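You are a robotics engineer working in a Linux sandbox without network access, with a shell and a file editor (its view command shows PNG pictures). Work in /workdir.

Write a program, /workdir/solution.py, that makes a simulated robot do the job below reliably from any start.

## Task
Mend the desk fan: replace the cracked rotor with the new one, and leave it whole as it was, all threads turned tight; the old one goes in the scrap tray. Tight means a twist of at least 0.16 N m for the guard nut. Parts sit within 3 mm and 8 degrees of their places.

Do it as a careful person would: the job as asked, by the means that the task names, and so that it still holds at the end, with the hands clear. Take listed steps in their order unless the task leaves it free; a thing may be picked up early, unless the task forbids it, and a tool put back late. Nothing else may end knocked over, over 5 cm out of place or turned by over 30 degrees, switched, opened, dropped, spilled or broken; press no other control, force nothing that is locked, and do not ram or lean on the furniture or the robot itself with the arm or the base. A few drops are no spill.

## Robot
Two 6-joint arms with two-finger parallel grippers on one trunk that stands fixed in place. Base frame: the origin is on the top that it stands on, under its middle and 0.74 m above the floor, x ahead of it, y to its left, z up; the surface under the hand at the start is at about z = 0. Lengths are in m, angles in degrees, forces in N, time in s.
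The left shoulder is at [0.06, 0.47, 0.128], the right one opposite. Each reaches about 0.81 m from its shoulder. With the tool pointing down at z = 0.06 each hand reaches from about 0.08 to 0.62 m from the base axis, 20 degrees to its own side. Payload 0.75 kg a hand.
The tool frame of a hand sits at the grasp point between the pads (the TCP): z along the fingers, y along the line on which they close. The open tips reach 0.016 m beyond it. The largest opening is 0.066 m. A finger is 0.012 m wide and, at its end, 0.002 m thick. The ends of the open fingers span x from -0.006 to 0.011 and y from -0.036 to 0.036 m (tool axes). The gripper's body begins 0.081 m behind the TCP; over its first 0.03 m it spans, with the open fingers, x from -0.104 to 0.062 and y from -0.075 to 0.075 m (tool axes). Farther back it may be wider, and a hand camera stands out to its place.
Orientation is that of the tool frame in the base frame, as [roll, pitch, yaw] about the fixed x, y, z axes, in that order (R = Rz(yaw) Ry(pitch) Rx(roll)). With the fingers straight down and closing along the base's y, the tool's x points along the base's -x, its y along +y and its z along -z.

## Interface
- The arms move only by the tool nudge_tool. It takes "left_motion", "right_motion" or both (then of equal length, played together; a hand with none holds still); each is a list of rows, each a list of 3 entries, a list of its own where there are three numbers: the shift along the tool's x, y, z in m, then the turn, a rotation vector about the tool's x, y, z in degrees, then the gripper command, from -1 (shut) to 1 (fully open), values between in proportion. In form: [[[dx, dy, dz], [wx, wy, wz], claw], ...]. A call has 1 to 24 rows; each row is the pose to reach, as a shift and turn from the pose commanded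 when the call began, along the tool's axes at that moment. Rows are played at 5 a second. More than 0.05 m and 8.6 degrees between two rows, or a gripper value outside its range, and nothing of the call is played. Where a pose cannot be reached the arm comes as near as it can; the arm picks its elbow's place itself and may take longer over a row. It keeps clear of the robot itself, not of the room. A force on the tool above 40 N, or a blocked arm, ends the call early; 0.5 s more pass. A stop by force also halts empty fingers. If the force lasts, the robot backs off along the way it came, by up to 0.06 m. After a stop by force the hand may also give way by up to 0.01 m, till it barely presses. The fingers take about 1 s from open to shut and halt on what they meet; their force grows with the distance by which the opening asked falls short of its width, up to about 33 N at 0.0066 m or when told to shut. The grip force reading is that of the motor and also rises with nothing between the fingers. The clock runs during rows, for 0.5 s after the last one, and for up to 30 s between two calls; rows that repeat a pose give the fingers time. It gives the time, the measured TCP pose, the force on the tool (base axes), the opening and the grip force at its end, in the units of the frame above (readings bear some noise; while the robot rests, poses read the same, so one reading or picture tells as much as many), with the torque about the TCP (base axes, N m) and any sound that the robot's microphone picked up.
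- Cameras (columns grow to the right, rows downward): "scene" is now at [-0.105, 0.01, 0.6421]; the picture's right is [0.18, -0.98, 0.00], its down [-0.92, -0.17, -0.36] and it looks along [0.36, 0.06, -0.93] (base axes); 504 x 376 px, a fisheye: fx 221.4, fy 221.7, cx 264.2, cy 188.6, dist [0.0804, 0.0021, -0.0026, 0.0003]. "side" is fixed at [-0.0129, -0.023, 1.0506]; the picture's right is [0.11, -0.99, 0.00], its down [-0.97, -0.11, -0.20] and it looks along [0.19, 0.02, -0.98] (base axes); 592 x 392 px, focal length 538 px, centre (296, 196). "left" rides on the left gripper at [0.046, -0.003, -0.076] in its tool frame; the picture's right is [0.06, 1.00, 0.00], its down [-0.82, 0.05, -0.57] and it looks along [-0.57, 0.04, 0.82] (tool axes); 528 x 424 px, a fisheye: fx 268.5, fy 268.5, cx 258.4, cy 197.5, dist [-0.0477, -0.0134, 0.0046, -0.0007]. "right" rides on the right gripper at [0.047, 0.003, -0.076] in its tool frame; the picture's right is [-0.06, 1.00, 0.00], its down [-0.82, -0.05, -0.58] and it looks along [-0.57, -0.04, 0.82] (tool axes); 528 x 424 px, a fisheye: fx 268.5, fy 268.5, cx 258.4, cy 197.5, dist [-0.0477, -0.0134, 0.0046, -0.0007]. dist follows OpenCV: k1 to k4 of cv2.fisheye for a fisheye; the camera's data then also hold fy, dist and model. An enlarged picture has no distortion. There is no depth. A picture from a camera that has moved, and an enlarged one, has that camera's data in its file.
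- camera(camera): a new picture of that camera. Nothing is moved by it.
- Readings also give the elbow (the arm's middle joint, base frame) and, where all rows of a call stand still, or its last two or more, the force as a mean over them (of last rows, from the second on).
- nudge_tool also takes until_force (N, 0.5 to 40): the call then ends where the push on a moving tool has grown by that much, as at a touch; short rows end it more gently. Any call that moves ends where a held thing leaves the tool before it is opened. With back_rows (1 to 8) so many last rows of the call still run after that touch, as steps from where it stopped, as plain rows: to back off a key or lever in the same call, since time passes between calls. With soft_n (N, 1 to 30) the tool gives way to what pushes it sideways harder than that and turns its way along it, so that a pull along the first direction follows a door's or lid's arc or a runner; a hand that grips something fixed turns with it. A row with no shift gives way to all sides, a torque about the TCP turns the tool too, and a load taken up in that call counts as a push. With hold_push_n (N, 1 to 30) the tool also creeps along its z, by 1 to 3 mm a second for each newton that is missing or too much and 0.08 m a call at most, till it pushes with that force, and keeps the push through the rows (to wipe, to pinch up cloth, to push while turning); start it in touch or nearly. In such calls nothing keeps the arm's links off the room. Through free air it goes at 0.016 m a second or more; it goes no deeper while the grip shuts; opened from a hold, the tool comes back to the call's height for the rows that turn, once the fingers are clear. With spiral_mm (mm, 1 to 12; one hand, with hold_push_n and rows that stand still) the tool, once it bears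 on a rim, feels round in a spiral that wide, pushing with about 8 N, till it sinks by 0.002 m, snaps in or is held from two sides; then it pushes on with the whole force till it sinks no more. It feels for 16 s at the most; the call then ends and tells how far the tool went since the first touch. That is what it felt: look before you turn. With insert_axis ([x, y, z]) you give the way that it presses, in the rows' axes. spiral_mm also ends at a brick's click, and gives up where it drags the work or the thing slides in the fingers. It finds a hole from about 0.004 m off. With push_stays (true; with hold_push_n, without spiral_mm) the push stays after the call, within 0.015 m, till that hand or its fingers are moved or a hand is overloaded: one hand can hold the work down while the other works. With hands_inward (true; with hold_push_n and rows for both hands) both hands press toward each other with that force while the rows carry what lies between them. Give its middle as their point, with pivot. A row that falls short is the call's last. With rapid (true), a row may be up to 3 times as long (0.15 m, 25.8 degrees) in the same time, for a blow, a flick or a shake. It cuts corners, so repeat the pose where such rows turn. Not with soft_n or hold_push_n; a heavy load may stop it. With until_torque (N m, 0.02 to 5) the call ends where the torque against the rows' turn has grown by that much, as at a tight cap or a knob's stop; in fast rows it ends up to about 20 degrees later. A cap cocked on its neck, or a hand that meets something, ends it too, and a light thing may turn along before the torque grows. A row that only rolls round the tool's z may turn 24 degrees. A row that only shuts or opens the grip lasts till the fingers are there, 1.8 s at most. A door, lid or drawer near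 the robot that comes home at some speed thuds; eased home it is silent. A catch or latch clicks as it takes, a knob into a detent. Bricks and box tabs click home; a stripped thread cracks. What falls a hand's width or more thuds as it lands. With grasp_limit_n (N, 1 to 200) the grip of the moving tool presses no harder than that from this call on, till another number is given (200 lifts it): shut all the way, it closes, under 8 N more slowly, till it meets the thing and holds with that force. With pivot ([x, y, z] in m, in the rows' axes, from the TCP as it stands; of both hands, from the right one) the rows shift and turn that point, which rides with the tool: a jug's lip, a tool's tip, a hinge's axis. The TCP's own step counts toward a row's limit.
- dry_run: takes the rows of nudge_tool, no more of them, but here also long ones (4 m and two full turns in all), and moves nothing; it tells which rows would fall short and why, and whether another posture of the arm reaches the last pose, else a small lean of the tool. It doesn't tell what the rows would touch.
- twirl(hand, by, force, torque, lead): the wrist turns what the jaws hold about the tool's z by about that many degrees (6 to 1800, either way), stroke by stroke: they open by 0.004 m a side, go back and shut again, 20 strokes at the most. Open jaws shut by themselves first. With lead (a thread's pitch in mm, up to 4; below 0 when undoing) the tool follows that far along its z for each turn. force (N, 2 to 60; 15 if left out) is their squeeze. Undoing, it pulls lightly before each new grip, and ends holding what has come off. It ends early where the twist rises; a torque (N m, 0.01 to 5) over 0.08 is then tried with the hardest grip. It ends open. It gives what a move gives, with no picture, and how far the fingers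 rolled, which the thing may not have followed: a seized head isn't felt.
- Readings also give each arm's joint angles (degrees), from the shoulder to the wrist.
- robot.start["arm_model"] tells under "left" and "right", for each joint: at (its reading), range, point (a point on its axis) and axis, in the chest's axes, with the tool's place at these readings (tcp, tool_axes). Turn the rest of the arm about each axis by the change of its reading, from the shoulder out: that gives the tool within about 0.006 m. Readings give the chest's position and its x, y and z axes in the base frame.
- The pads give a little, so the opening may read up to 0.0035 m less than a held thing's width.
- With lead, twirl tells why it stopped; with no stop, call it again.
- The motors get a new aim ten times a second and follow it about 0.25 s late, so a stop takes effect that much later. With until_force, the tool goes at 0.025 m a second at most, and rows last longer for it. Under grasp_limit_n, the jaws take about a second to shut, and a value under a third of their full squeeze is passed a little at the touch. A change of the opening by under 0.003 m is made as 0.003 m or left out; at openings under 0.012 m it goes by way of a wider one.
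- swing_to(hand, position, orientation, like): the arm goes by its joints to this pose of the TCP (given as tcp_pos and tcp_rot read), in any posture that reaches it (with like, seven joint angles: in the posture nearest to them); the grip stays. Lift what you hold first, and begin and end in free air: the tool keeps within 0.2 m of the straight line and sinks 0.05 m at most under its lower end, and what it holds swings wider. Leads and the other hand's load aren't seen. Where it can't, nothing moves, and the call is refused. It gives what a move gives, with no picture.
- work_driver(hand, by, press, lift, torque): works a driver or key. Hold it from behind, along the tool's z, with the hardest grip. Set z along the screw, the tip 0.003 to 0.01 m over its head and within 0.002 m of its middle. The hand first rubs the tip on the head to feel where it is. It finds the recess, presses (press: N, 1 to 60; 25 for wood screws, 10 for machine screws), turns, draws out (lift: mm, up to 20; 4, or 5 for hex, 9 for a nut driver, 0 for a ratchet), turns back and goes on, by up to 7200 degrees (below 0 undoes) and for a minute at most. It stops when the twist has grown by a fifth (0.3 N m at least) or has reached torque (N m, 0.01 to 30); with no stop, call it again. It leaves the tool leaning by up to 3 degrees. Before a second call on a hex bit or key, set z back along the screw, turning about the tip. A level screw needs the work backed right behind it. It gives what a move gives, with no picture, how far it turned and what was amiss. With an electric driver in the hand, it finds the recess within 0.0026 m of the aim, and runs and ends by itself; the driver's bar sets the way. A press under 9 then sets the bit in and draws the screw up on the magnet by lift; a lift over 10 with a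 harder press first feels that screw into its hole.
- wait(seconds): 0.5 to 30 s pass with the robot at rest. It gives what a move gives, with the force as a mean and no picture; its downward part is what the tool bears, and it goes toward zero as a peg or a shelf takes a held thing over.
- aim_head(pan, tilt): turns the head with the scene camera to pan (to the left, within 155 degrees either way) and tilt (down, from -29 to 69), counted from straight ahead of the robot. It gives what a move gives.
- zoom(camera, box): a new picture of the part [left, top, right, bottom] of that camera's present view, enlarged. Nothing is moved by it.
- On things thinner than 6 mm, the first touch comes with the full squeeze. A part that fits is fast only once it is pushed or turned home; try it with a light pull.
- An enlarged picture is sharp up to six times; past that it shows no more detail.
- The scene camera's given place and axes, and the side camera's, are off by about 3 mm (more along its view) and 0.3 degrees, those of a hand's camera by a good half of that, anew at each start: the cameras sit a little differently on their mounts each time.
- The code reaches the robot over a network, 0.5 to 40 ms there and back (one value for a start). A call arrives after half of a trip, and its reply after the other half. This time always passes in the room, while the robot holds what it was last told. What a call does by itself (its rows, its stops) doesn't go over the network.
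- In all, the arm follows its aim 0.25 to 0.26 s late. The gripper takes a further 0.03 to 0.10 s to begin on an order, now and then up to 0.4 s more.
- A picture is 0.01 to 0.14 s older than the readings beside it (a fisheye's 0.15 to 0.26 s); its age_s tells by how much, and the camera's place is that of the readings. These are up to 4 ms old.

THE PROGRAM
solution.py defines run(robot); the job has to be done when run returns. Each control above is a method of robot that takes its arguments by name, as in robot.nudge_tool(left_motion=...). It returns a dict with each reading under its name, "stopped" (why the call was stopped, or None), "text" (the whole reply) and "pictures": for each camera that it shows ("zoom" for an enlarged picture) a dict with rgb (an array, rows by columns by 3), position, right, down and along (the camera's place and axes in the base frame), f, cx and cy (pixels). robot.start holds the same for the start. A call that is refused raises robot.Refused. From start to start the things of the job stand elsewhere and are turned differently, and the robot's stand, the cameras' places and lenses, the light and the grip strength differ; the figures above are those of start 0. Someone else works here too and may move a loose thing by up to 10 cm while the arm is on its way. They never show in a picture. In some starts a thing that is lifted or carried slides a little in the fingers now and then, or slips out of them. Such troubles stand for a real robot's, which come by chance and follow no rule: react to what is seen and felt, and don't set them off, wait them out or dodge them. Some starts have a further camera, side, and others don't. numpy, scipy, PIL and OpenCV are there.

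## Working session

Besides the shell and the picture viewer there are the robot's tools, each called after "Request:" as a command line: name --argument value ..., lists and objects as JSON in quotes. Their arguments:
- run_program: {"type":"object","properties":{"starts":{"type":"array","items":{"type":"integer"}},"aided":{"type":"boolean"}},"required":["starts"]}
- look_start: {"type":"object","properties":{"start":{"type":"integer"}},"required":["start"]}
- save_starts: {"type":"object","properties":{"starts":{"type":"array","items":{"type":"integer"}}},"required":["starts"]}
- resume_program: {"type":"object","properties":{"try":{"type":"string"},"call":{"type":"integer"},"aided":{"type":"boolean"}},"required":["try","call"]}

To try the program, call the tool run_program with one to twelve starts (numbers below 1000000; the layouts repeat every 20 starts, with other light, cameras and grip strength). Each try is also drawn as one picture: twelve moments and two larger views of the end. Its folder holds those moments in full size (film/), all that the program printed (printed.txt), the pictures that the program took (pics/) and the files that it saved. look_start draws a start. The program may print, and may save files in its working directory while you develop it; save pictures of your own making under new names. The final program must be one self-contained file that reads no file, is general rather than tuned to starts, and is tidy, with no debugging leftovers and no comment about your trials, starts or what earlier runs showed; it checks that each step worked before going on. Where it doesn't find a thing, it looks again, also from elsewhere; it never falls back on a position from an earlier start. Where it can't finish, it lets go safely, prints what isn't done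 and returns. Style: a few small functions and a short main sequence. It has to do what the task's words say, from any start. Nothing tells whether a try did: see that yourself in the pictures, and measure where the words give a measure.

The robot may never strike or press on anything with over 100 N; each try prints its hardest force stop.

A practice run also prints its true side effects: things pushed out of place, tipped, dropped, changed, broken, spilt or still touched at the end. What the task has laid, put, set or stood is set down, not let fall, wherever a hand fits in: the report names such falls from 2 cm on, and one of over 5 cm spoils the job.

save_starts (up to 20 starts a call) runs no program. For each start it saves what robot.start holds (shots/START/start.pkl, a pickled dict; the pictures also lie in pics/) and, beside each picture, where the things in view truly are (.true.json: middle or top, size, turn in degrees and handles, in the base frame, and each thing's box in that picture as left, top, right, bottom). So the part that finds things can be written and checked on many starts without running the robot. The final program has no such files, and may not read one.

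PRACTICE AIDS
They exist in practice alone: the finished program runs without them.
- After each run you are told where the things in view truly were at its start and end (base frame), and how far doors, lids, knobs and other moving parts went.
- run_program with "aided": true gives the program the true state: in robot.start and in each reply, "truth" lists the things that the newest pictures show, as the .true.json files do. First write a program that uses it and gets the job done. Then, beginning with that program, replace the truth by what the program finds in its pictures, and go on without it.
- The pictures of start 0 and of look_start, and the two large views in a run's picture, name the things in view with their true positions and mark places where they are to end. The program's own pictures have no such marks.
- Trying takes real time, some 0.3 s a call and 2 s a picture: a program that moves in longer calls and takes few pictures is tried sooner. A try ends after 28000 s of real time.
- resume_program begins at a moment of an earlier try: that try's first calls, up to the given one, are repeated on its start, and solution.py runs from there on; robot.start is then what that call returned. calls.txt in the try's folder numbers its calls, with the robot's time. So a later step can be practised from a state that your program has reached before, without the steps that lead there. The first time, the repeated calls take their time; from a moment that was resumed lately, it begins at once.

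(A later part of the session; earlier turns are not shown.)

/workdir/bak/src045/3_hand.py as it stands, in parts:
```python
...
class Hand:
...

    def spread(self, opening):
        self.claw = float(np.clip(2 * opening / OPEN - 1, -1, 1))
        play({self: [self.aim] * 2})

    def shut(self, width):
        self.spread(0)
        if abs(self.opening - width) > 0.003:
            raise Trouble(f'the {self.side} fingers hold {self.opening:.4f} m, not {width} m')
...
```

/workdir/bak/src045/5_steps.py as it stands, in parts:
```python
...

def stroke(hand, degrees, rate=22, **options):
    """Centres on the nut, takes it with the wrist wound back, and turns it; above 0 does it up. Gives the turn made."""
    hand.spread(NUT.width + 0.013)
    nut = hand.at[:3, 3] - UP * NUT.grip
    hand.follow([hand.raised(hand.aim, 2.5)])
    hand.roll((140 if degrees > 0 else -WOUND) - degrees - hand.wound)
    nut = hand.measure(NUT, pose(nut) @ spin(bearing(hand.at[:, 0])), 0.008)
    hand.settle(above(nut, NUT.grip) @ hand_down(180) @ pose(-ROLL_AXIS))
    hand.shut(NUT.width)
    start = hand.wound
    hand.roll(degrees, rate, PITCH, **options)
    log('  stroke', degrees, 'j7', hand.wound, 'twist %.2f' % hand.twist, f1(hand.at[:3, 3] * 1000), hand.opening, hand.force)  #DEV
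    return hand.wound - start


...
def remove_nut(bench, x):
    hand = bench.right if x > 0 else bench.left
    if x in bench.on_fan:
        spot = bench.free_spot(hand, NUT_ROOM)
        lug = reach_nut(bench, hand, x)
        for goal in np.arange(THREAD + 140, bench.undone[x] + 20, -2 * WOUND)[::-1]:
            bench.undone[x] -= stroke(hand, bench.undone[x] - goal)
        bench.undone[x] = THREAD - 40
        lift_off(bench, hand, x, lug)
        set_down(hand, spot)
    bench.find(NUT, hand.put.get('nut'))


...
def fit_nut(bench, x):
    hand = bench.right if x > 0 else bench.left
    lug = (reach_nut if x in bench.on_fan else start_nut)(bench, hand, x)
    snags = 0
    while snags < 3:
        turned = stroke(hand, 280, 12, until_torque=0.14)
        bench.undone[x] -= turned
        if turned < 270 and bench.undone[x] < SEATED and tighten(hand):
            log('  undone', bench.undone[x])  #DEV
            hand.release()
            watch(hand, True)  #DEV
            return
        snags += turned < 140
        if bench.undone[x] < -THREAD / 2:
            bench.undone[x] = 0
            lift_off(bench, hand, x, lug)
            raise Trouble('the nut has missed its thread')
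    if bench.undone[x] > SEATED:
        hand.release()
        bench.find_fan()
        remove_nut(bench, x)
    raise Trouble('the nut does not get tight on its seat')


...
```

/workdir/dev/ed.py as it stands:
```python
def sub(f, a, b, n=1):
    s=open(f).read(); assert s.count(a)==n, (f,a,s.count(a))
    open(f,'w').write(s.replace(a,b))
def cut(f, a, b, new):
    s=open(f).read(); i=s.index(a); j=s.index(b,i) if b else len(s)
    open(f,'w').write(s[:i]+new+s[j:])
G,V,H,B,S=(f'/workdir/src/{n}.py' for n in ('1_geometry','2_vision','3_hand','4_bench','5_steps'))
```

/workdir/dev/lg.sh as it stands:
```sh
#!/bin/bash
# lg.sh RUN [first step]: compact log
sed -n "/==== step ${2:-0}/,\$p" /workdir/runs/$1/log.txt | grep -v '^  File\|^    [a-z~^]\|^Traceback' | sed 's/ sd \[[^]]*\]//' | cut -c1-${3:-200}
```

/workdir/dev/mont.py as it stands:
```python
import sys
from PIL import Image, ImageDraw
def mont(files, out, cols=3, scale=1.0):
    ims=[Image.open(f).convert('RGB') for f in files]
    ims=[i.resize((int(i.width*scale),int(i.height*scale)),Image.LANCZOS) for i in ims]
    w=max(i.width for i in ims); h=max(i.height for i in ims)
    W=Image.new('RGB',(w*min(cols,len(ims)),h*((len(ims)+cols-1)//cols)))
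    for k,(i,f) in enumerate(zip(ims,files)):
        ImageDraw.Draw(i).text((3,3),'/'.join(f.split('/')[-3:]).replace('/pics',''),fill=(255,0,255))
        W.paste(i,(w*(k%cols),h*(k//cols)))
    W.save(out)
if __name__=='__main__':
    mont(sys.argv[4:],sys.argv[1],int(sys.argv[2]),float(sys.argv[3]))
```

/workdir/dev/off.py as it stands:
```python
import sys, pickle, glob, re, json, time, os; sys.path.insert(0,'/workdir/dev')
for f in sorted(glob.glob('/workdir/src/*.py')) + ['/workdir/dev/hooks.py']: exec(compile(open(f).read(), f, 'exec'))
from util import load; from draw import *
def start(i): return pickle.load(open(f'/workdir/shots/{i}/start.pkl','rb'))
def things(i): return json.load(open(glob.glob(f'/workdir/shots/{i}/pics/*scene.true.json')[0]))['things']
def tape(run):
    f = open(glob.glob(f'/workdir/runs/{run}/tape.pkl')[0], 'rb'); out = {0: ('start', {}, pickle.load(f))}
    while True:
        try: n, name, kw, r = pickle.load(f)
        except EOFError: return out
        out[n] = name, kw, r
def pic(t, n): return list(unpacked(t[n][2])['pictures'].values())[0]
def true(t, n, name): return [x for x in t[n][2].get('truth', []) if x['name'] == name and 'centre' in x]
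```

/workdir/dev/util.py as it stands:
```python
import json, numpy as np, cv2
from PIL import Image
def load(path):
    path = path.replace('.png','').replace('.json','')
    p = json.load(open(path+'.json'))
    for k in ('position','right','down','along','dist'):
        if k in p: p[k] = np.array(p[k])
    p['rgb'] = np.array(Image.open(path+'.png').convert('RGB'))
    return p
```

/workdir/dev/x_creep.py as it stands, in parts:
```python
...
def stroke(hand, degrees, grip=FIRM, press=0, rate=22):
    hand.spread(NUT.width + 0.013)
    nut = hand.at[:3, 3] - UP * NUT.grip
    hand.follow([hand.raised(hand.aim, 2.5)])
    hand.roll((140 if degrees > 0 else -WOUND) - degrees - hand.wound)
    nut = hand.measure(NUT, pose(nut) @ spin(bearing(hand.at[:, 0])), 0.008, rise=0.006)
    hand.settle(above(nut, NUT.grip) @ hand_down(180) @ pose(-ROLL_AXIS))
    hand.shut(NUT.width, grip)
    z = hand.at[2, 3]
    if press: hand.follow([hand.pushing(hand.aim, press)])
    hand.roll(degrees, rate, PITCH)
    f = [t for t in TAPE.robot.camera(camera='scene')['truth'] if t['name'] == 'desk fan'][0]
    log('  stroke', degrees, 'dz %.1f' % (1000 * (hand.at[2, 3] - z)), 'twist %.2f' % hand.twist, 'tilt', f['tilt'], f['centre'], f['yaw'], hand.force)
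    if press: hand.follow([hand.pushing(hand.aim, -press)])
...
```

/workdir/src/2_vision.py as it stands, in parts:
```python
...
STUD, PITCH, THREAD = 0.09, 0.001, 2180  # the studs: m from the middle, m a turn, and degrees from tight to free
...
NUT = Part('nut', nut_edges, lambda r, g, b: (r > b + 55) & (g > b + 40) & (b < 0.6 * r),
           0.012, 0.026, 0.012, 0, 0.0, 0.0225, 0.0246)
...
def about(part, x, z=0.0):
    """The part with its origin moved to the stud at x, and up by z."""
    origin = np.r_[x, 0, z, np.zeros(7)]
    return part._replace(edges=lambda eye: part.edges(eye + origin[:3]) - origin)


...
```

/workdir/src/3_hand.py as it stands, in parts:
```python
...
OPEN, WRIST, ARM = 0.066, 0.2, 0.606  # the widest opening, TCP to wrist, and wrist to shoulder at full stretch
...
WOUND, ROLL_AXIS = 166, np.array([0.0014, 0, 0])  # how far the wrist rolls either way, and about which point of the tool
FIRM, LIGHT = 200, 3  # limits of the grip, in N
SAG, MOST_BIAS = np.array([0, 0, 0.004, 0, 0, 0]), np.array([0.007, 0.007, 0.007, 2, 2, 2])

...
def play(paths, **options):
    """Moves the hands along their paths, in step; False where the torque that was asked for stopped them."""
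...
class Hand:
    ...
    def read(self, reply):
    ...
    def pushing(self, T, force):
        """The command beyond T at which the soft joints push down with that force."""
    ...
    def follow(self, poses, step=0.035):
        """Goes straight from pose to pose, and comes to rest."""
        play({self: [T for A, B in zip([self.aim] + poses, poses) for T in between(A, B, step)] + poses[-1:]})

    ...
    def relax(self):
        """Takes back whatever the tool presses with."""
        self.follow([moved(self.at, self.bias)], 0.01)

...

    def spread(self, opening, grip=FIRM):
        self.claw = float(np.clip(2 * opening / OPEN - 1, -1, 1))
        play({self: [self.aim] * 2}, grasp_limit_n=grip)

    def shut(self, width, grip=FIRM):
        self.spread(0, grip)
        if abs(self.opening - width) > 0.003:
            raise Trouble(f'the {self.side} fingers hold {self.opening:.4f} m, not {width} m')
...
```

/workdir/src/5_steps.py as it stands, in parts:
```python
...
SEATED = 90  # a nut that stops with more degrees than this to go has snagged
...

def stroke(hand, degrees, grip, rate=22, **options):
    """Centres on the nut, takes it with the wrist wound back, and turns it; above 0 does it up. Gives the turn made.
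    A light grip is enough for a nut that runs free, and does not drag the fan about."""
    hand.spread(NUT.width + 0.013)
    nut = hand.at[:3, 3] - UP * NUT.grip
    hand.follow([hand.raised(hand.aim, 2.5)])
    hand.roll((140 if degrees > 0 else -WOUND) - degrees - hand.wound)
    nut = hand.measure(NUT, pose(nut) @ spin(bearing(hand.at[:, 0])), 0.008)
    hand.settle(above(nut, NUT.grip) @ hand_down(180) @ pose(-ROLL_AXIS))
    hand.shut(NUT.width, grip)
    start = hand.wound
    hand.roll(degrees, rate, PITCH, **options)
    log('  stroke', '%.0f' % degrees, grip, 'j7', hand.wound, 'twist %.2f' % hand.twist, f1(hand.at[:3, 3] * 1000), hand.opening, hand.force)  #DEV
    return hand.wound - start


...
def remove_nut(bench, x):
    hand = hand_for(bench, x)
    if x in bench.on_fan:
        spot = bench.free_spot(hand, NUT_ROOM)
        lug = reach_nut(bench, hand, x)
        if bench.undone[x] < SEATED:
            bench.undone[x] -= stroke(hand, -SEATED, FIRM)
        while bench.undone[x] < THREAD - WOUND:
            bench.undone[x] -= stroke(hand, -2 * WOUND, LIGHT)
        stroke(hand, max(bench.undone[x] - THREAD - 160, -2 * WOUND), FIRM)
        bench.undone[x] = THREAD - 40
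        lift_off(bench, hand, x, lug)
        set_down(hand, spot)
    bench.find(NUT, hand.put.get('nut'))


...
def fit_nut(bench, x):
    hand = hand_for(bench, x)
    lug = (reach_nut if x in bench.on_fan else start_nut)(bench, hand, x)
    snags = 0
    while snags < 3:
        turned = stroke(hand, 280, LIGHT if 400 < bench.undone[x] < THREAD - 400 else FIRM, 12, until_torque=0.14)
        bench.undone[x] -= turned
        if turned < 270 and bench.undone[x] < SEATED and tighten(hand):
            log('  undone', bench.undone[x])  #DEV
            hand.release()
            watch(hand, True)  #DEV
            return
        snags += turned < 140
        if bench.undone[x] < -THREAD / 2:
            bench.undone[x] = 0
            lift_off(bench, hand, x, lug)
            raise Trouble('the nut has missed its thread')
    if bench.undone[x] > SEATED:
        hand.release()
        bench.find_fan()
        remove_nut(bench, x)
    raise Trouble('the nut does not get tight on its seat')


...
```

```bash
cd /workdir && cat > /tmp/e1.py <<'EOF'
exec(open('dev/ed.py').read())
sub(H, '''    def spread(self, opening, grip=FIRM):
        self.claw = float(np.clip(2 * opening / OPEN - 1, -1, 1))
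        play({self: [self.aim] * 2}, grasp_limit_n=grip)

    def shut(self, width, grip=FIRM):
        self.spread(0, grip)
''', '''    def spread(self, opening):
        self.claw = float(np.clip(2 * opening / OPEN - 1, -1, 1))
        play({self: [self.aim] * 2})

    def shut(self, width):
        self.spread(0)
''')
sub(H, "FIRM, LIGHT = 200, 3  # limits of the grip, in N\n", "")
sub(S, '''def stroke(hand, degrees, grip, rate=22, **options):
    """Centres on the nut, takes it with the wrist wound back, and turns it; above 0 does it up. Gives the turn made.
    A light grip is enough for a nut that runs free, and does not drag the fan about."""
''', '''def stroke(hand, degrees, rate=22, **options):
    """Centres on the nut, takes it with the wrist wound back, and turns it; above 0 does it up. Gives the turn made.
    Undoing, it pulls lightly, or the rising nut would rock the fan and walk it over the mat."""
    hand.relax()
''')
sub(S, "    hand.shut(NUT.width, grip)\n    start = hand.wound", "    hand.shut(NUT.width)\n    if degrees < 0:\n        hand.follow([hand.pushing(hand.aim, -6)])\n    start = hand.wound")
sub(S, '''        if bench.undone[x] < SEATED:
            bench.undone[x] -= stroke(hand, -SEATED, FIRM)
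        while bench.undone[x] < THREAD - WOUND:
            bench.undone[x] -= stroke(hand, -2 * WOUND, LIGHT)
        stroke(hand, max(bench.undone[x] - THREAD - 160, -2 * WOUND), FIRM)
''', '''        for goal in np.arange(THREAD + 140, bench.undone[x] + 20, -2 * WOUND)[::-1]:
            bench.undone[x] -= stroke(hand, bench.undone[x] - goal)
''')
sub(S, "280, LIGHT if 400 < bench.undone[x] < THREAD - 400 else FIRM, 12,", "280, 12,")
sub(S, "'%.0f' % degrees, grip, 'j7',", "'%.0f' % degrees, 'j7',")
EOF
python3 /tmp/e1.py; dev/lg.sh 048_start5 5 220 | head -100
```

```text
 376  604 ==== step 5 fitting the guard
 380  610   fit fan S q 0.98 n 201 d [0.1 0.1 -3.1 -0.3 -0.1 0.0] at [399.6 -14.5 95.9] y-74 t0.3 TRUE [394.0 -8.0 53.0] y-74.0 t0
 383  612   fit guard S q 0.84 n 246 d [7.5 -6.4 0.4 -0.1 0.5 0.2] at [187.5 -71.4 4.4] y-16 t0.5 TRUE [185.0 -66.0 9.0] y-16.0 t0
 386  620   fit fan r q 0.95 n 175 d [-5.1 6.9 -2.2 0.1 0.2 -0.8] at [394.5 -7.6 96.8] y-75 t0.2 TRUE [394.0 -8.0 53.0] y-74.0 t0
 386  620   tilt right [0.6 0.5 0.0]
 387  623   settle 1 [-1.0 1.8 0.7 0.3 -0.1 0.0] bias [0.9 2.4 7.2 0.8 -0.6 0.0]
 388  623   fit fan r q 0.93 n 167 d [0.3 0.2 0.4 0.2 -0.3 -0.0] at [395.1 -7.5 97.2] y-75 t0.4 TRUE [394.0 -8.0 53.0] y-74.0 t0
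 392  631   fit guard r q 0.82 n 200 d [-1.1 5.5 -2.0 0.2 -0.6 -0.9] at [186.4 -65.8 2.0] y-17 t0.6 TRUE [185.0 -66.0 9.0] y-16.0 t0
 392  631   tilt right [0.1 0.1 0.0]
 394  636   settle 2 [0.7 0.5 -1.6 -0.0 0.1 0.1] bias [0.8 2.6 2.6 0.5 -0.1 0.2]
 395  636   fit guard r q 0.94 n 166 d [-0.2 -0.2 0.4 0.0 0.1 -0.0] at [185.4 -66.4 2.4] y-17 t0.1 TRUE [185.0 -66.0 9.0] y-16.0 t0
 397  641   settle 2 [0.2 -0.4 -1.2 -0.0 0.1 -0.1] bias [1.1 1.2 0.9 0.2 0.0 -0.2]
 401  645   fit guard r q 0.94 n 127 d [-0.2 -0.3 -0.1 -0.1 0.1 -0.0] at [187.9 -61.2 25.2] y-17 t2.9 TRUE [187.0 -61.0 31.0] y-16.0 t3
 401  645   tilt right [0.6 0.5 0.0]
 404  651   fit guard r q 0.90 n 126 d [-0.1 0.0 -0.0 -0.0 -0.0 0.1] at [395.7 -6.8 138.7] y-75 t10.3 TRUE [395.0 -7.0 144.0] y-74.0 t10
 407  658   settle 3 [-0.0 0.2 1.3 0.2 -0.3 0.2] bias [1.4 1.9 8.1 1.0 -0.8 0.2]
 408  658   fit guard r q 0.89 n 126 d [0.0 0.0 -0.0 -0.0 -0.0 -0.0] at [396.9 -5.7 125.8] y-75 t9.0 TRUE [396.0 -6.0 131.0] y-74.0 t9
 408  658   fit fan r q 0.44 n 150 d [-0.5 -0.4 -0.2 -0.0 0.0 0.1] at [394.6 -7.9 97.0] y-75 t0.3 TRUE [394.0 -8.0 53.0] y-74.0 t0
 410  663   settle 2 [0.6 -0.1 -0.3 0.1 0.1 -0.2] bias [1.2 1.6 5.1 0.8 -0.4 -0.0]
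 411  664     sink [1.8] [396.2 -7.1 129.3] [ 9.7 14.9 15.8]
 412  665     sink [0.2] [396.3 -7.1 129.1] [-17.2 -20.5  -0.5]
 413  665   fit guard r q 0.87 n 126 d [0.0 -0.3 0.7 -2.4 -0.5 -0.3] at [396.5 -6.2 111.3] y-75 t6.1 TRUE [396.0 -7.0 117.0] y-74.0 t6
 413  665   rel [1.9 1.7 14.3 3.1 -4.9 -0.3] [-17.2 -20.5  -0.5]
 413  665 TROUBLE fitting the guard the guard stands on its studs
 421  677   free ahead 0.339
 421  677   spot [180.0 -65.0 0.0] margin 0.010
 424  684   fit guard r q 0.90 n 128 d [0.1 0.0 0.0 0.0 0.1 -0.0] at [181.4 -66.3 49.7] y-17 t0.4 TRUE [180.0 -66.0 56.0] y-16.0 t1
 425  686   settle 1 [-0.8 -0.5 -2.4 -0.5 0.3 0.1] bias [0.6 1.2 3.4 0.4 -0.2 0.1]
 426  687     sink [4.0] [181.2 -63.9 44.5] [-1.5 -5.6  1.3]
 427  688     sink [3.9] [181.1 -64.6 40.6] [0.  1.2 4. ]
 428  689     sink [4.6] [180.7 -65.7 36.0] [-1.7 -5.3  2.3]
 429  690     sink [2.0] [181.0 -65.1 34.0] [0.6 3.  5. ]
 430  691     sink [3.3] [181.3 -64.7 30.7] [1.3 3.5 5.6]
 431  692     sink [5.1] [181.2 -65.3 25.6] [1.1 0.2 5.1]
 432  693     sink [3.5] [181.2 -64.9 22.1] [1.3 3.7 6.4]
 433  694     sink [1.2] [181.6 -63.7 20.9] [ 0.7  2.5 10. ]
 434  695     sink [0.3] [182.0 -63.2 20.6] [ 1.3  5.7 19.2]
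 434  695   down [1.4 0.1 -1.5 -0.6 -0.1 -0.6] [ 1.3  5.7 19.2]
 441  702     true [('k fan', [0.394, -0.008, 0.053], -74.0, 0), ('guard', [0.186, -0.065, 0.009], -16.0, 0)]
 446  710   fit fan S q 0.98 n 201 d [0.0 -0.0 -3.1 -0.3 -0.1 0.0] at [399.6 -14.5 95.9] y-74 t0.3 TRUE [394.0 -8.0 53.0] y-74.0 t0
 449  712   fit guard S q 0.85 n 246 d [8.4 -5.8 0.3 -0.1 0.5 -0.2] at [188.4 -70.8 4.3] y-17 t0.5 TRUE [186.0 -65.0 9.0] y-16.0 t0
 452  720   fit fan r q 0.95 n 174 d [-4.4 7.1 -2.0 0.1 -0.2 -0.8] at [395.3 -7.3 97.0] y-75 t0.2 TRUE [394.0 -8.0 53.0] y-74.0 t0
 452  720   tilt right [0.5 0.2 0.0]
 455  728   settle 3 [-0.6 -0.5 -0.7 -0.2 0.2 -0.0] bias [-0.4 1.6 6.7 0.6 -0.4 -0.0]
 456  728   fit fan r q 0.95 n 168 d [-0.5 -0.1 -1.2 -0.0 -0.1 -0.0] at [394.5 -7.6 95.8] y-75 t0.1 TRUE [394.0 -8.0 53.0] y-74.0 t0
 460  736   fit guard r q 0.82 n 197 d [-1.1 5.2 -1.7 0.1 -0.3 -0.8] at [187.2 -65.5 2.3] y-18 t0.3 TRUE [186.0 -65.0 9.0] y-16.0 t0
 460  736   tilt right [0.3 0.1 0.0]
 462  741   settle 2 [0.5 0.2 -1.7 -0.2 0.2 0.1] bias [-0.5 0.9 1.3 0.1 0.1 0.2]
 463  741   fit guard r q 0.94 n 166 d [-0.5 -0.6 0.1 -0.0 -0.0 -0.1] at [186.3 -66.2 2.4] y-18 t0.1 TRUE [186.0 -65.0 9.0] y-16.0 t0
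 465  746   settle 2 [0.7 0.1 -0.0 0.1 -0.1 -0.1] bias [0.7 1.0 1.4 0.2 -0.1 0.1]
 469  749   fit guard r q 0.92 n 129 d [-0.2 0.3 0.3 -0.0 -0.0 0.0] at [189.6 -60.5 25.7] y-18 t3.0 TRUE [189.0 -60.0 31.0] y-16.0 t3
 469  749   tilt right [0.5 0.2 0.0]
 472  756   fit guard r q 0.90 n 128 d [-0.1 0.0 -0.1 -0.0 -0.0 0.1] at [394.9 -6.5 136.5] y-75 t9.9 TRUE [394.0 -7.0 142.0] y-74.0 t10
 475  763   settle 3 [0.4 0.1 -0.5 -0.0 -0.0 0.1] bias [1.6 1.0 7.2 0.8 -0.6 0.1]
 476  763   fit guard r q 0.91 n 128 d [0.0 -0.0 0.0 0.0 -0.1 -0.0] at [396.0 -5.3 126.5] y-75 t9.0 TRUE [395.0 -6.0 132.0] y-74.0 t9
 476  763   fit fan r q 0.44 n 149 d [0.2 0.4 1.0 0.0 0.0 -0.0] at [394.7 -7.2 96.8] y-75 t0.1 TRUE [394.0 -8.0 53.0] y-74.0 t0
 479  770   settle 3 [-0.1 0.0 -0.9 -0.1 0.2 -0.2] bias [1.4 0.5 1.9 0.4 -0.2 -0.3]
 480  770     sink [0.2] [395.4 -6.9 130.9] [-10.9 -12.5   3.9]
 481  772     sink [2.0] [396.3 -7.0 128.9] [-4.3 -3.4 11. ]
 482  772   fit guard r q 0.86 n 129 d [0.0 -0.2 0.3 -2.5 -0.6 -0.4] at [397.4 -5.8 111.0] y-76 t6.1 TRUE [397.0 -6.0 117.0] y-75.0 t6
 482  772   rel [2.7 1.4 14.2 3.1 -5.1 -0.5] [-4.3 -3.4 11. ]
 482  772 TROUBLE fitting the guard the guard stands on its studs
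 490  784   free ahead 0.339
 490  784   spot [180.0 -65.0 0.0] margin 0.010
 493  791   fit guard r q 0.90 n 129 d [0.1 0.0 -0.0 0.1 0.2 -0.0] at [182.0 -65.5 49.9] y-17 t0.2 TRUE [181.0 -65.0 56.0] y-16.0 t0
 494  793   settle 1 [-1.7 -0.2 -0.6 -0.3 0.3 0.2] bias [0.2 0.4 1.5 0.2 -0.0 -0.1]
 495  794     sink [5.4] [181.6 -65.6 41.3] [0.3 0.3 3.4]
 496  795     sink [3.1] [181.2 -66.4 38.2] [ 1.3 -0.1  3.4]
 497  796     sink [4.1] [181.0 -67.3 34.1] [-0.1 -1.6  3. ]
 498  797     sink [3.2] [180.9 -67.1 30.9] [1.6 2.6 5.6]
 499  798     sink [4.3] [181.3 -66.8 26.6] [1.  3.2 6.3]
 500  799     sink [3.9] [181.1 -67.7 22.7] [1.7 4.  7.3]
 501  800     sink [1.7] [181.3 -66.5 21.0] [ 0.   3.1 10.2]
 502  801     sink [0.3] [181.5 -66.0 20.7] [ 2.   3.6 18.2]
 502  801   down [1.1 -1.6 -1.4 -1.0 0.0 -0.8] [ 2.   3.6 18.2]
 509  808     true [('k fan', [0.394, -0.008, 0.053], -74.0, 0), ('guard', [0.185, -0.067, 0.009], -17.0, 0)]
 514  815   fit fan S q 0.98 n 201 d [-0.1 -0.0 -3.0 -0.3 -0.1 0.1] at [399.5 -14.5 96.0] y-74 t0.3 TRUE [394.0 -8.0 53.0] y-74.0 t0
 517  818   fit guard S q 0.84 n 246 d [8.1 -7.8 0.4 -0.1 0.5 -0.3] at [188.1 -72.8 4.4] y-17 t0.5 TRUE [185.0 -67.0 9.0] y-17.0 t0
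 520  826   fit fan r q 0.95 n 174 d [-4.6 6.9 -2.2 0.0 -0.0 -0.7] at [394.9 -7.6 96.8] y-75 t0.0 TRUE [394.0 -8.0 53.0] y-74.0 t0
 520  826   tilt right [0.5 0.2 0.0]
 522  832   settle 2 [0.5 0.3 1.6 0.1 -0.1 -0.0] bias [0.6 2.2 5.8 0.6 -0.4 -0.1]
 523  832   fit fan r q 0.93 n 167 d [-0.4 -0.3 0.4 0.0 -0.2 -0.1] at [394.4 -7.9 97.2] y-75 t0.2 TRUE [394.0 -8.0 53.0] y-74.0 t0
 527  840   fit guard r q 0.84 n 197 d [-1.4 5.1 -2.1 0.1 -0.3 -0.8] at [186.7 -67.7 1.9] y-18 t0.3 TRUE [185.0 -67.0 9.0] y-17.0 t0
 527  840   tilt right [0.3 0.0 0.0]
 529  845   settle 2 [0.1 -0.4 -0.7 0.0 0.1 0.3] bias [-0.2 1.2 1.5 0.2 -0.0 0.1]
 530  845   fit guard r q 0.95 n 165 d [-0.0 -0.3 0.5 -0.1 -0.0 -0.0] at [186.2 -68.2 2.5] y-18 t0.1 TRUE [185.0 -67.0 9.0] y-17.0 t0
 531  847   settle 1 [0.5 0.1 0.5 0.1 0.0 -0.1] bias [0.1 1.3 1.8 0.3 -0.0 0.1]
 535  851   fit guard r q 0.93 n 128 d [-0.1 0.1 0.1 -0.1 -0.0 -0.1] at [188.6 -62.8 26.5] y-18 t2.9 TRUE [188.0 -62.0 32.0] y-17.0 t3
 535  851   tilt right [0.5 0.2 0.0]
 538  858   fit guard r q 0.90 n 127 d [-0.1 0.0 -0.0 -0.0 -0.0 0.1] at [394.7 -6.6 139.7] y-74 t10.1 TRUE [394.0 -8.0 145.0] y-73.0 t10
 540  862   settle 2 [0.8 -0.6 1.1 0.0 -0.2 -0.1] bias [1.6 1.2 7.2 0.8 -0.6 -0.1]
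 541  862   fit guard r q 0.88 n 128 d [0.0 0.0 0.0 0.0 -0.0 -0.0] at [395.3 -5.3 125.9] y-75 t9.0 TRUE [395.0 -6.0 132.0] y-74.0 t9
 541  862   fit fan r q 0.43 n 150 d [0.0 -0.1 -0.2 -0.0 -0.0 -0.0] at [394.4 -7.9 96.9] y-75 t0.2 TRUE [394.0 -8.0 53.0] y-74.0 t0
 544  869   settle 3 [-0.3 0.4 -1.1 -0.2 0.3 0.0] bias [1.5 1.1 1.6 0.4 -0.2 -0.0]
 545  870     sink [0.2] [396.3 -7.7 132.2] [-0.8  0.3  9.4]
 546  871     sink [1.0] [396.3 -7.9 131.2] [ 0.5  2.1 11.9]
 547  871   fit guard r q 0.88 n 128 d [0.0 -0.3 0.6 -2.0 -0.4 -0.2] at [396.4 -6.9 112.3] y-75 t6.3 TRUE [396.0 -7.0 118.0] y-74.0 t6
 547  871   rel [2.0 1.0 15.3 3.8 -4.8 -0.1] [ 0.5  2.1 11.9]
 547  871 TROUBLE fitting the guard the guard stands on its studs
 555  883   free ahead 0.339
```

```bash
cd /workdir && dev/lg.sh 048_start16 5 220 | head -36;  dev/lg.sh 048_start17 8 220 | head -30
```

```text
 482  752 ==== step 5 fitting the guard
 486  758   fit fan S q 0.99 n 201 d [0.6 0.1 1.5 0.4 -0.5 0.0] at [385.9 2.9 100.5] y-64 t0.6 TRUE [384.0 -1.0 53.0] y-64.0 t0
 489  761   fit guard S q 0.82 n 246 d [0.6 6.2 5.8 0.2 0.2 3.3] at [171.6 91.2 9.8] y-161 t0.3 TRUE [173.0 87.0 9.0] y-161.0 t0
 493  770   fit fan l q 0.98 n 178 d [-0.8 -4.8 -0.6 -0.6 0.4 -1.7] at [385.1 -1.9 98.4] y-66 t0.7 TRUE [384.0 -1.0 53.0] y-64.0 t0
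 493  770   tilt left [0.8 -0.1 0.0]
 495  776   settle 2 [0.1 0.4 0.4 0.1 0.0 0.2] bias [1.3 -0.5 4.1 -0.3 -0.3 0.1]
 496  776   fit fan l q 0.96 n 171 d [-0.4 -0.1 0.5 -0.2 0.1 -0.2] at [385.2 -1.3 98.9] y-66 t0.2 TRUE [384.0 -1.0 53.0] y-64.0 t0
 500  784   fit guard l q 0.82 n 196 d [3.2 -3.3 -0.2 0.1 0.0 -2.5] at [174.7 87.9 3.8] y-163 t0.1 TRUE [173.0 87.0 9.0] y-161.0 t0
 500  784   tilt left [0.8 -0.0 0.0]
 502  789   settle 2 [-0.4 -0.1 -1.4 0.1 0.2 0.2] bias [0.7 -0.8 0.3 -0.1 -0.0 0.2]
 503  789   fit guard l q 0.95 n 165 d [-0.3 0.3 0.9 -0.0 0.2 -0.2] at [174.5 88.1 4.7] y-163 t0.2 TRUE [173.0 87.0 9.0] y-161.0 t0
 504  791   settle 1 [0.1 -0.2 1.2 -0.1 0.0 -0.3] bias [0.7 -0.9 1.1 -0.2 -0.0 0.0]
 508  795   fit guard l q 0.93 n 126 d [0.8 -1.0 0.4 -0.1 0.1 0.0] at [177.9 82.4 27.7] y-164 t3.1 TRUE [176.0 82.0 31.0] y-161.0 t3
 508  795   tilt left [0.8 -0.1 0.0]
 511  802   fit guard l q 0.92 n 126 d [0.0 -0.1 0.0 0.1 0.0 0.1] at [385.3 -2.6 140.2] y-67 t10.1 TRUE [384.0 -1.0 144.0] y-65.0 t10
 513  807   settle 2 [0.0 0.4 0.5 0.1 -0.0 -0.1] bias [1.5 -0.8 3.9 -0.3 -0.2 -0.1]
 514  807   fit guard l q 0.91 n 126 d [-0.1 0.1 0.0 -0.1 -0.0 0.0] at [386.6 -4.2 128.8] y-66 t9.2 TRUE [385.0 -3.0 133.0] y-65.0 t9
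 514  807   fit fan l q 0.56 n 152 d [0.1 -0.1 -0.0 0.0 0.0 0.1] at [385.3 -1.4 98.9] y-66 t0.2 TRUE [384.0 -1.0 53.0] y-64.0 t0
 520  821   settle 5 [-0.4 0.1 -0.2 -0.1 -0.1 0.1] bias [1.6 -1.1 -3.0 0.0 0.1 0.1]
 521  822     sink [1.9] [386.6 -1.7 129.6] [-14.7  20.    3.6]
 522  822     sink [0.0] [386.5 -1.7 129.6] [ 0.9 -3.  15.9]
 523  822   fit guard l q 0.88 n 131 d [-0.2 0.5 -1.7 6.4 1.6 0.4] at [387.0 -3.6 110.6] y-66 t2.2 TRUE [386.0 -3.0 115.0] y-64.0 t2
 523  822   rel [1.7 -2.2 11.7 0.8 -2.2 0.1] [ 0.9 -3.  15.9]
 523  822 TROUBLE fitting the guard the guard stands on its studs
 533  837   free ahead 0.327
 533  837   spot [174.0 79.0 0.0] margin 0.010
 536  844   fit guard l q 0.93 n 132 d [0.1 -0.0 -0.1 -0.0 0.4 -0.0] at [174.8 80.1 49.4] y-164 t0.4 TRUE [173.0 78.0 53.0] y-161.0 t0
 537  846   settle 1 [-1.4 -0.0 4.0 -0.3 -0.2 -0.2] bias [0.6 -1.1 -0.2 -0.1 -0.1 -0.0]
 538  847     sink [6.1] [176.1 79.3 37.0] [-2.4  5.4  2.7]
 539  848     sink [2.0] [176.1 80.0 35.0] [ 0.2 -0.6  5.7]
 540  849     sink [5.6] [175.8 81.3 29.4] [-0.5  3.   2.9]
 541  850     sink [2.5] [175.9 81.4 26.9] [ 0.7 -1.5  5.4]
 542  851     sink [2.3] [176.1 80.1 24.6] [ 1.2 -2.3  6.9]
 543  852     sink [1.0] [176.4 79.8 23.6] [ 0.9 -2.2 16.8]
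 544  852     sink [0.0] [176.5 79.0 23.6] [ 1.9 -5.8 23.3]
 544  852   down [1.2 0.9 0.5 1.4 0.4 0.5] [ 1.9 -5.8 23.3]
 615  976 ==== step 8 leaving the fan in its place
 620  985   fit fan S q 0.91 n 317 d [-19.1 -0.7 -3.8 -0.2 0.4 -16.8] at [346.9 -32.3 95.2] y-65 t0.4 TRUE [347.0 -29.0 53.0] y-65.0 t0
 623  993   fit fan r q 0.85 n 259 d [-1.8 7.2 -0.8 -0.4 0.6 1.7] at [345.2 -25.1 98.2] y-63 t0.7 TRUE [347.0 -29.0 53.0] y-65.0 t0
 623  993   tilt right [-1.9 -0.4 0.0]
 629 1007   settle 5 [0.2 0.1 -4.6 0.1 -0.1 -0.0] bias [1.9 1.6 -3.0 -0.6 0.4 -1.0]
 630 1007   fit fan r q 0.88 n 225 d [-0.1 -0.4 0.5 0.6 -0.1 0.3] at [345.9 -24.8 98.8] y-63 t0.6 TRUE [347.0 -29.0 53.0] y-65.0 t0
 636 1020   settle 5 [-0.3 0.2 -7.7 -0.2 0.2 -0.1] bias [1.2 1.3 -3.0 -0.9 0.7 -1.0]
 636 1020 TROUBLE leaving the fan in its place the right hand is blocked
 647 1033   fit fan S q 0.91 n 317 d [0.0 0.0 -3.8 -0.1 0.4 -0.1] at [346.9 -32.3 95.2] y-65 t0.4 TRUE [347.0 -29.0 53.0] y-65.0 t0
 650 1041   fit fan r q 0.87 n 248 d [-1.3 7.0 -1.0 -0.1 0.2 1.7] at [345.6 -25.3 98.0] y-63 t0.2 TRUE [347.0 -29.0 53.0] y-65.0 t0
 650 1041   tilt right [-1.8 -0.2 0.0]
 652 1047   settle 2 [0.5 0.1 -0.9 0.1 -0.1 -0.1] bias [-0.3 1.1 4.9 0.5 -0.3 0.0]
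 653 1047   fit fan r q 0.88 n 217 d [0.1 0.4 0.6 0.7 -0.3 0.3] at [346.0 -24.7 98.6] y-63 t0.7 TRUE [347.0 -29.0 53.0] y-65.0 t0
 654 1049   settle 1 [0.7 -0.0 0.1 0.0 -0.0 0.1] bias [0.2 1.1 5.0 0.6 -0.3 0.1]
 656 1053   slid [-28.4 -19.1 0.0 0.0 0.0 -22.0] [-12.6 -24.6 0.2 0.1 -1.2 -23.5] [17.4 14.2 10.9]
 657 1053     true [('k fan', [0.335, -0.054, 0.053], -88.0, 0), ('guard', [0.335, -0.054, 0.104], -88.0, 0), ('rotor', [0.336, -0.052, 0.078], 99.0, 0)]
 670 1069   fit fan S q 0.90 n 317 d [-11.8 -25.3 -3.3 -0.1 0.5 -22.9] at [335.2 -57.6 95.7] y-88 t0.5 TRUE [335.0 -54.0 53.0] y-88.0 t0
```

```bash
cd /workdir && cat > /tmp/a.py <<'EOF'
exec(open('/workdir/dev/off.py').read())
t=tape('048_start10')
for n in list(range(258,266))+list(range(380,386)):
    r=t[n][2]
    if 'right_tcp_pos' in r: print(n,t[n][0],r['right_tcp_pos'],r['right_tcp_rot'],r['right_joint angles'],r['right_opening'],r['right_force'])
t=tape('048_start17')
for n in list(range(622,637)):
    r=t[n][2]
    if 'right_tcp_pos' in r: print(n,t[n][0],r['right_tcp_pos'],r['right_tcp_rot'],r['right_joint angles'],r['right_opening'],r['right_force'])
print(t[0][2]['arm_model']['right'])
EOF
python3 /tmp/a.py; ls runs/048_start10/ runs/048_start10/film; python3 dev/mont.py /tmp/o.png 2 0.7 runs/048_start10/fits/0260_fan.jpg runs/048_start10/fits/0284_fan.jpg
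```

```text
259 nudge_tool [0.3525, 0.0293, 0.1145] [155.4, -29.4, -179.2] [47.5, 49.4, 0.0, 41.5, 37.6, 89.5, 52.6] 0.0658 [3.3, 2.7, 4.7]
261 nudge_tool [0.3529, 0.0287, 0.1114] [155.8, -29.4, -179.4] [47.5, 49.6, 0.0, 41.7, 37.4, 89.4, 52.6] 0.016 [-9.1, -11.9, 1.1]
262 nudge_tool [0.3496, 0.0284, 0.0835] [158.3, -30.8, 179.6] [47.8, 51.9, 0.0, 42.6, 37.0, 88.8, 52.3] 0.016 [-0.6, -2.0, 2.9]
263 nudge_tool [0.3525, 0.0299, 0.0851] [158.6, -30.8, 179.2] [47.8, 53.0, 0.0, 40.0, 36.8, 90.0, 53.5] 0.016 [-17.9, -20.1, -2.1]
264 nudge_tool [0.3525, 0.0296, 0.0846] [159.1, -31.1, 178.4] [47.7, 53.1, 0.0, 40.1, 36.7, 90.0, 54.1] 0.0086 [-3.9, -5.9, 4.1]
265 nudge_tool [0.3523, 0.029, 0.0844] [159.5, -31.3, 177.9] [47.7, 53.1, 0.0, 40.0, 36.8, 90.2, 54.6] 0.0084 [12.6, 10.6, 9.0]
380 nudge_tool [0.3556, 0.0393, 0.1094] [150.8, -25.8, -174.5] [47.8, 49.5, 0.0, 42.7, 38.2, 85.6, 46.8] 0.0164 [0.3, -5.3, 18.4]
381 nudge_tool [0.3572, 0.0402, 0.109] [151.7, -26.2, -174.8] [47.8, 51.1, 0.0, 39.6, 37.8, 87.5, 48.2] 0.0164 [-17.5, -24.7, 18.2]
382 nudge_tool [0.357, 0.0397, 0.1087] [151.8, -26.1, -175.1] [47.9, 50.7, 0.0, 40.3, 37.6, 87.1, 48.2] 0.0156 [5.4, 0.4, 24.6]
383 nudge_tool [0.357, 0.0397, 0.1088] [152.1, -26.4, -175.3] [47.8, 50.9, 0.0, 40.0, 37.7, 87.4, 48.6] 0.015 [-12.1, -14.9, 16.1]
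384 nudge_tool [0.3568, 0.0395, 0.1087] [151.9, -26.5, -174.9] [47.8, 51.1, 0.0, 39.6, 37.9, 87.8, 48.3] 0.0148 [-1.1, -4.0, 19.0]
385 nudge_tool [0.3542, 0.0346, 0.0782] [155.5, -28.0, -176.1] [48.0, 53.3, 0.0, 40.7, 36.6, 87.8, 48.2] 0.0166 [-16.0, -18.7, -0.5]
622 nudge_tool [0.3463, -0.034, 0.1857] [-179.0, 2.7, -154.2] [57.6, 34.3, 0.0, 47.4, -2.3, 96.5, 31.4] 0.0561 [-12.7, -20.3, -9.2]
624 nudge_tool [0.3476, -0.0255, 0.1496] [-179.1, 2.3, -152.7] [57.8, 36.0, 0.0, 51.4, -2.0, 91.1, 30.4] 0.0561 [-11.2, -17.6, -4.9]
625 nudge_tool [0.3482, -0.0238, 0.1453] [-178.8, 2.0, -153.1] [57.9, 36.9, 0.0, 50.7, -2.0, 91.4, 30.9] 0.0561 [-0.8, -2.7, 2.7]
626 nudge_tool [0.3469, -0.0239, 0.143] [-178.6, 1.1, -153.1] [57.9, 37.5, 0.0, 50.0, -1.8, 92.3, 30.9] 0.0561 [-2.1, -3.6, 1.8]
627 nudge_tool [0.3475, -0.0235, 0.1419] [-178.5, 1.2, -153.5] [57.9, 37.6, 0.0, 50.0, -1.9, 92.2, 31.3] 0.0561 [-13.2, -21.1, -6.6]
628 nudge_tool [0.3484, -0.0233, 0.145] [-178.6, 1.7, -153.5] [57.9, 37.4, 0.0, 49.9, -2.0, 92.0, 31.3] 0.0561 [-4.2, -7.6, -0.4]
629 nudge_tool [0.3476, -0.0236, 0.1429] [-178.5, 1.2, -153.4] [57.9, 37.7, 0.0, 49.8, -1.8, 92.4, 31.2] 0.0561 [-10.0, -15.4, -3.9]
631 nudge_tool [0.3474, -0.0227, 0.1273] [-179.3, 2.0, -153.1] [57.9, 36.7, 0.0, 54.5, -1.6, 87.5, 31.0] 0.0561 [1.6, 3.1, 4.9]
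632 nudge_tool [0.3477, -0.0238, 0.1247] [-179.1, 1.5, -153.2] [57.8, 37.0, 0.0, 54.5, -1.6, 87.7, 31.0] 0.0561 [-8.5, -12.8, -2.3]
633 nudge_tool [0.348, -0.0247, 0.1233] [-178.8, 1.4, -153.2] [57.8, 37.1, 0.0, 54.5, -1.8, 87.8, 31.0] 0.0561 [-10.9, -15.6, -3.6]
634 nudge_tool [0.3481, -0.0243, 0.1252] [-179.1, 1.8, -152.9] [57.8, 36.7, 0.0, 54.9, -1.7, 87.4, 30.7] 0.0561 [-4.6, -5.2, 0.5]
635 nudge_tool [0.3481, -0.0246, 0.1263] [-179.0, 1.9, -153.3] [57.8, 36.5, 0.0, 54.9, -1.8, 87.4, 31.1] 0.0561 [0.1, 0.2, 3.9]
636 nudge_tool [0.348, -0.0243, 0.1265] [-179.1, 1.9, -153.0] [57.8, 36.6, 0.0, 54.9, -1.7, 87.4, 30.8] 0.0561 [1.9, 3.7, 5.7]
{'at': [50.35, 8.79, 0.0, 71.68, -0.11, 100.18, 50.23], 'range': [[-175.0, 175.0], [-104.0, 70.0], [0.0, 0.0], [2.0, 178.0], [-175.0, 175.0], [-105.0, 126.0], [-175.0, 175.0]], 'point': [[0.06, -0.47, -0.048], [0.06, -0.47, 0.0], [0.06, -0.47, 0.0], [0.1268, -0.3894, 0.2874], [0.2527, -0.2375, 0.3205], [0.3156, -0.1616, 0.3371], [0.315, -0.1626, 0.2323]], 'axis': [[0.0, 0.0, 1.0], [-0.77, 0.6381, 0.0], [0.0, 0.0, 0.0], [-0.77, 0.6381, 0.0], [0.6293, 0.7594, 0.1655], [-0.7698, 0.6383, -0.0019], [-0.0058, -0.01, -0.9999]], 'slides': [False, False, False, False, False, False, False], 'tcp': [0.3145, -0.1636, 0.1373], 'tool_axes': [[-1.0, -0.0009, 0.005], [-0.001, 1.0, -0.01], [-0.005, -0.01, -0.9999]]}
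runs/048_start10/:
calls.txt
film
film.png
fits
log.txt
pics
printed.txt
solution.py
state0.pkl
state1.pkl
state2.pkl
state3.pkl
tape.pkl

runs/048_start10/film:
00_0s.png
01_30s.png
02_83s.png
03_126s.png
04_189s.png
05_247s.png
06_356s.png
07_420s.png
08_482s.png
09_533s.png
10_609s.png
11_655s.png
```

View /tmp/o.png

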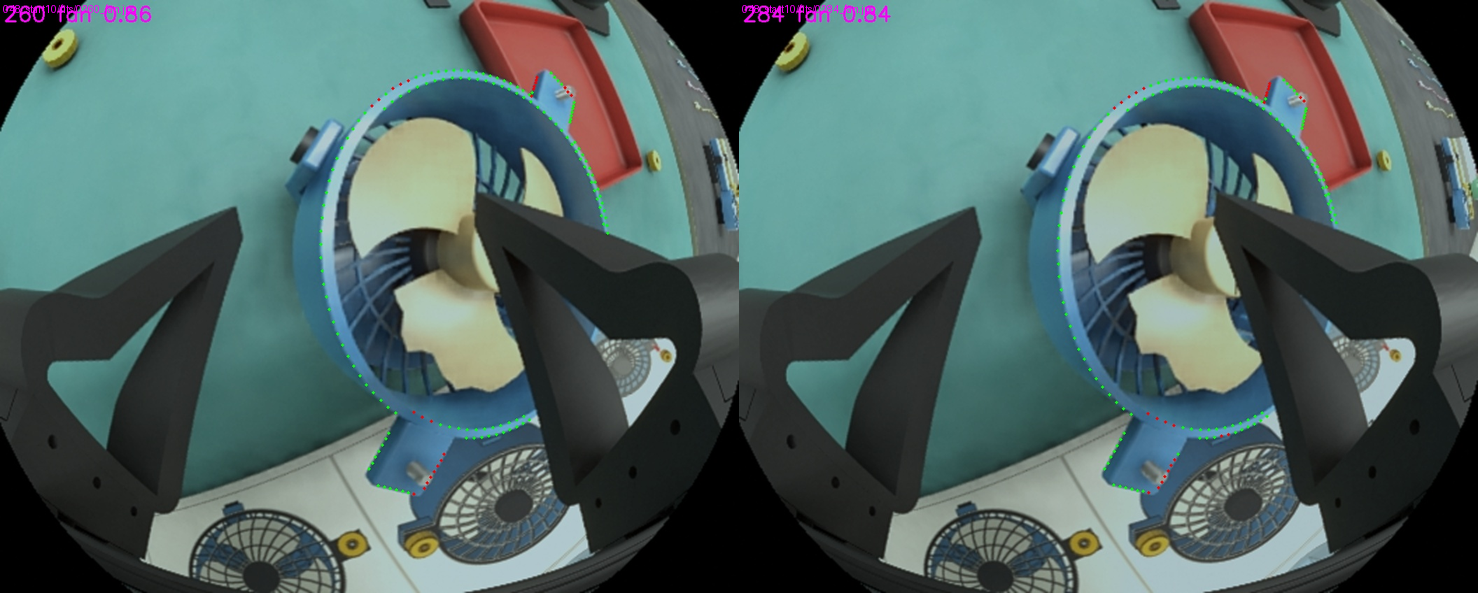

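```bash
cd /workdir && dev/lg.sh 048_start17 6 260 | grep -v "fit \|sink" | sed -n '14,44p'; grep -h "torque" runs/04[58]*/log.txt | cut -c10-260 | sed 's/[0-9.]\+/N/g' | sort | uniq -c
```

```text
 473  714   settle 1 [0.6 -0.3 0.7 0.2 -0.3 -0.1] bias [1.5 1.0 4.8 0.5 -0.5 -0.1]
 475  722   stroke 280 3 j7 140.1 twist 0.04 [420.3 -83.2 120.5] 0.0252 [1.3 3.2 2.1]
 480  730   settle 1 [0.2 -0.4 1.5 0.3 -0.3 -0.0] bias [1.6 0.8 5.9 0.7 -0.7 -0.1]
 482  738   stroke 280 3 j7 139.7 twist 0.05 [421.7 -84.6 120.6] 0.0249 [-1.4 -1.2  2.9]
 487  745   settle 1 [-0.1 -0.3 0.9 -0.1 -0.0 -0.2] bias [1.6 0.6 6.5 0.7 -0.7 -0.2]
 489  753   stroke 280 3 j7 139.9 twist 0.06 [423.3 -86.0 119.6] 0.0249 [3.9 5.6 4.5]
 495  763   settle 2 [-0.5 0.1 -1.9 -0.2 0.2 0.1] bias [1.3 0.1 3.5 0.3 -0.3 -0.1]
 497  770   stroke 280 3 j7 139.7 twist 0.05 [424.8 -89.2 121.4] 0.0249 [-3.5 -2.2  1.2]
 502  778   settle 1 [0.3 -0.3 -0.2 -0.1 0.1 -0.1] bias [1.5 -0.2 3.3 0.3 -0.2 -0.2]
 504  784   !! nudge_tool ['stopped in row 19 (right hand): the torque grew by the amount asked; the commanded pose is now the measured one']
 504  784   stroke 280 200 j7 71.1 twist -0.26 [425.1 -91.3 118.1] 0.0241 [-2.9 -1.3 -0.6]
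 505  785   tighten 71.1 twist 0.25 0.0241
 506  785   tighten 72.5 twist 0.31 0.0241
 506  785   undone -39.10000000000008
 513  792     true [('k fan', [0.366, -0.028, 0.053], -48.0, 0), ('d nut', [0.425, -0.096, 0.106], 17.0, 0)]
 513  792 ==== step 7 doing up the left nut
 526  811   settle 2 [0.8 1.0 0.2 0.1 -0.0 -0.0] bias [1.1 1.6 1.4 0.1 -0.1 0.0]
 528  813   settle 1 [0.6 -0.0 -0.7 0.1 0.1 0.1] bias [1.5 1.6 0.9 0.2 -0.0 0.1]
 535  825   tilt left [1.1 -0.9 0.0]
 536  828   settle 1 [-1.9 -1.1 1.9 -0.3 -0.1 -0.3] bias [0.2 0.8 2.2 -0.1 -0.1 -0.1]
 538  831   settle 1 [-0.0 -0.5 0.6 -0.2 -0.2 -0.3] bias [0.1 0.4 2.7 -0.2 -0.2 -0.3]
 543  838   settle 3 [0.1 0.1 -0.7 0.1 0.0 -0.1] bias [0.5 -0.8 3.8 -0.3 -0.3 -0.2]
 549  849   settle 5 [0.0 0.6 -1.5 0.3 0.2 -0.0] bias [0.6 0.1 2.9 -0.3 -0.1 -0.3]
 554  852     true [('k fan', [0.365, -0.028, 0.053], -49.0, 0), ('d nut', [0.306, 0.039, 0.112], 92.0, 0)]
 562  868   settle 1 [0.1 0.2 0.0 0.1 0.1 0.3] bias [0.7 0.3 2.9 -0.2 -0.0 -0.1]
 564  876   stroke 280 200 j7 140.4 twist 0.09 [303.3 38.3 121.5] 0.0244 [ 0.2 -0.8  7.5]
 569  883   settle 1 [0.3 0.4 -1.5 0.2 0.0 -0.1] bias [0.9 0.5 1.8 -0.1 -0.0 -0.2]
 571  891   stroke 280 3 j7 140.4 twist 0.08 [304.1 39.1 119.2] 0.025 [-5.   7.5 -0.6]
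 576  898   settle 1 [0.2 0.1 1.0 -0.1 -0.1 0.0] bias [1.0 0.6 2.5 -0.2 -0.1 -0.1]
 578  907   stroke 280 3 j7 140.0 twist 0.08 [304.6 40.9 118.2] 0.025 [ 1.5 -2.4  5.9]
 583  914   settle 1 [-0.7 -0.1 1.2 -0.2 -0.1 -0.1] bias [0.6 0.5 3.3 -0.3 -0.2 -0.2]
     10    !! nudge_tool ['stopped in row N (left hand): the torque grew by the amount asked; the commanded pose is now the measured one']
     10    !! nudge_tool ['stopped in row N (right hand): the torque grew by the amount asked; the commanded pose is now the measured one']
```

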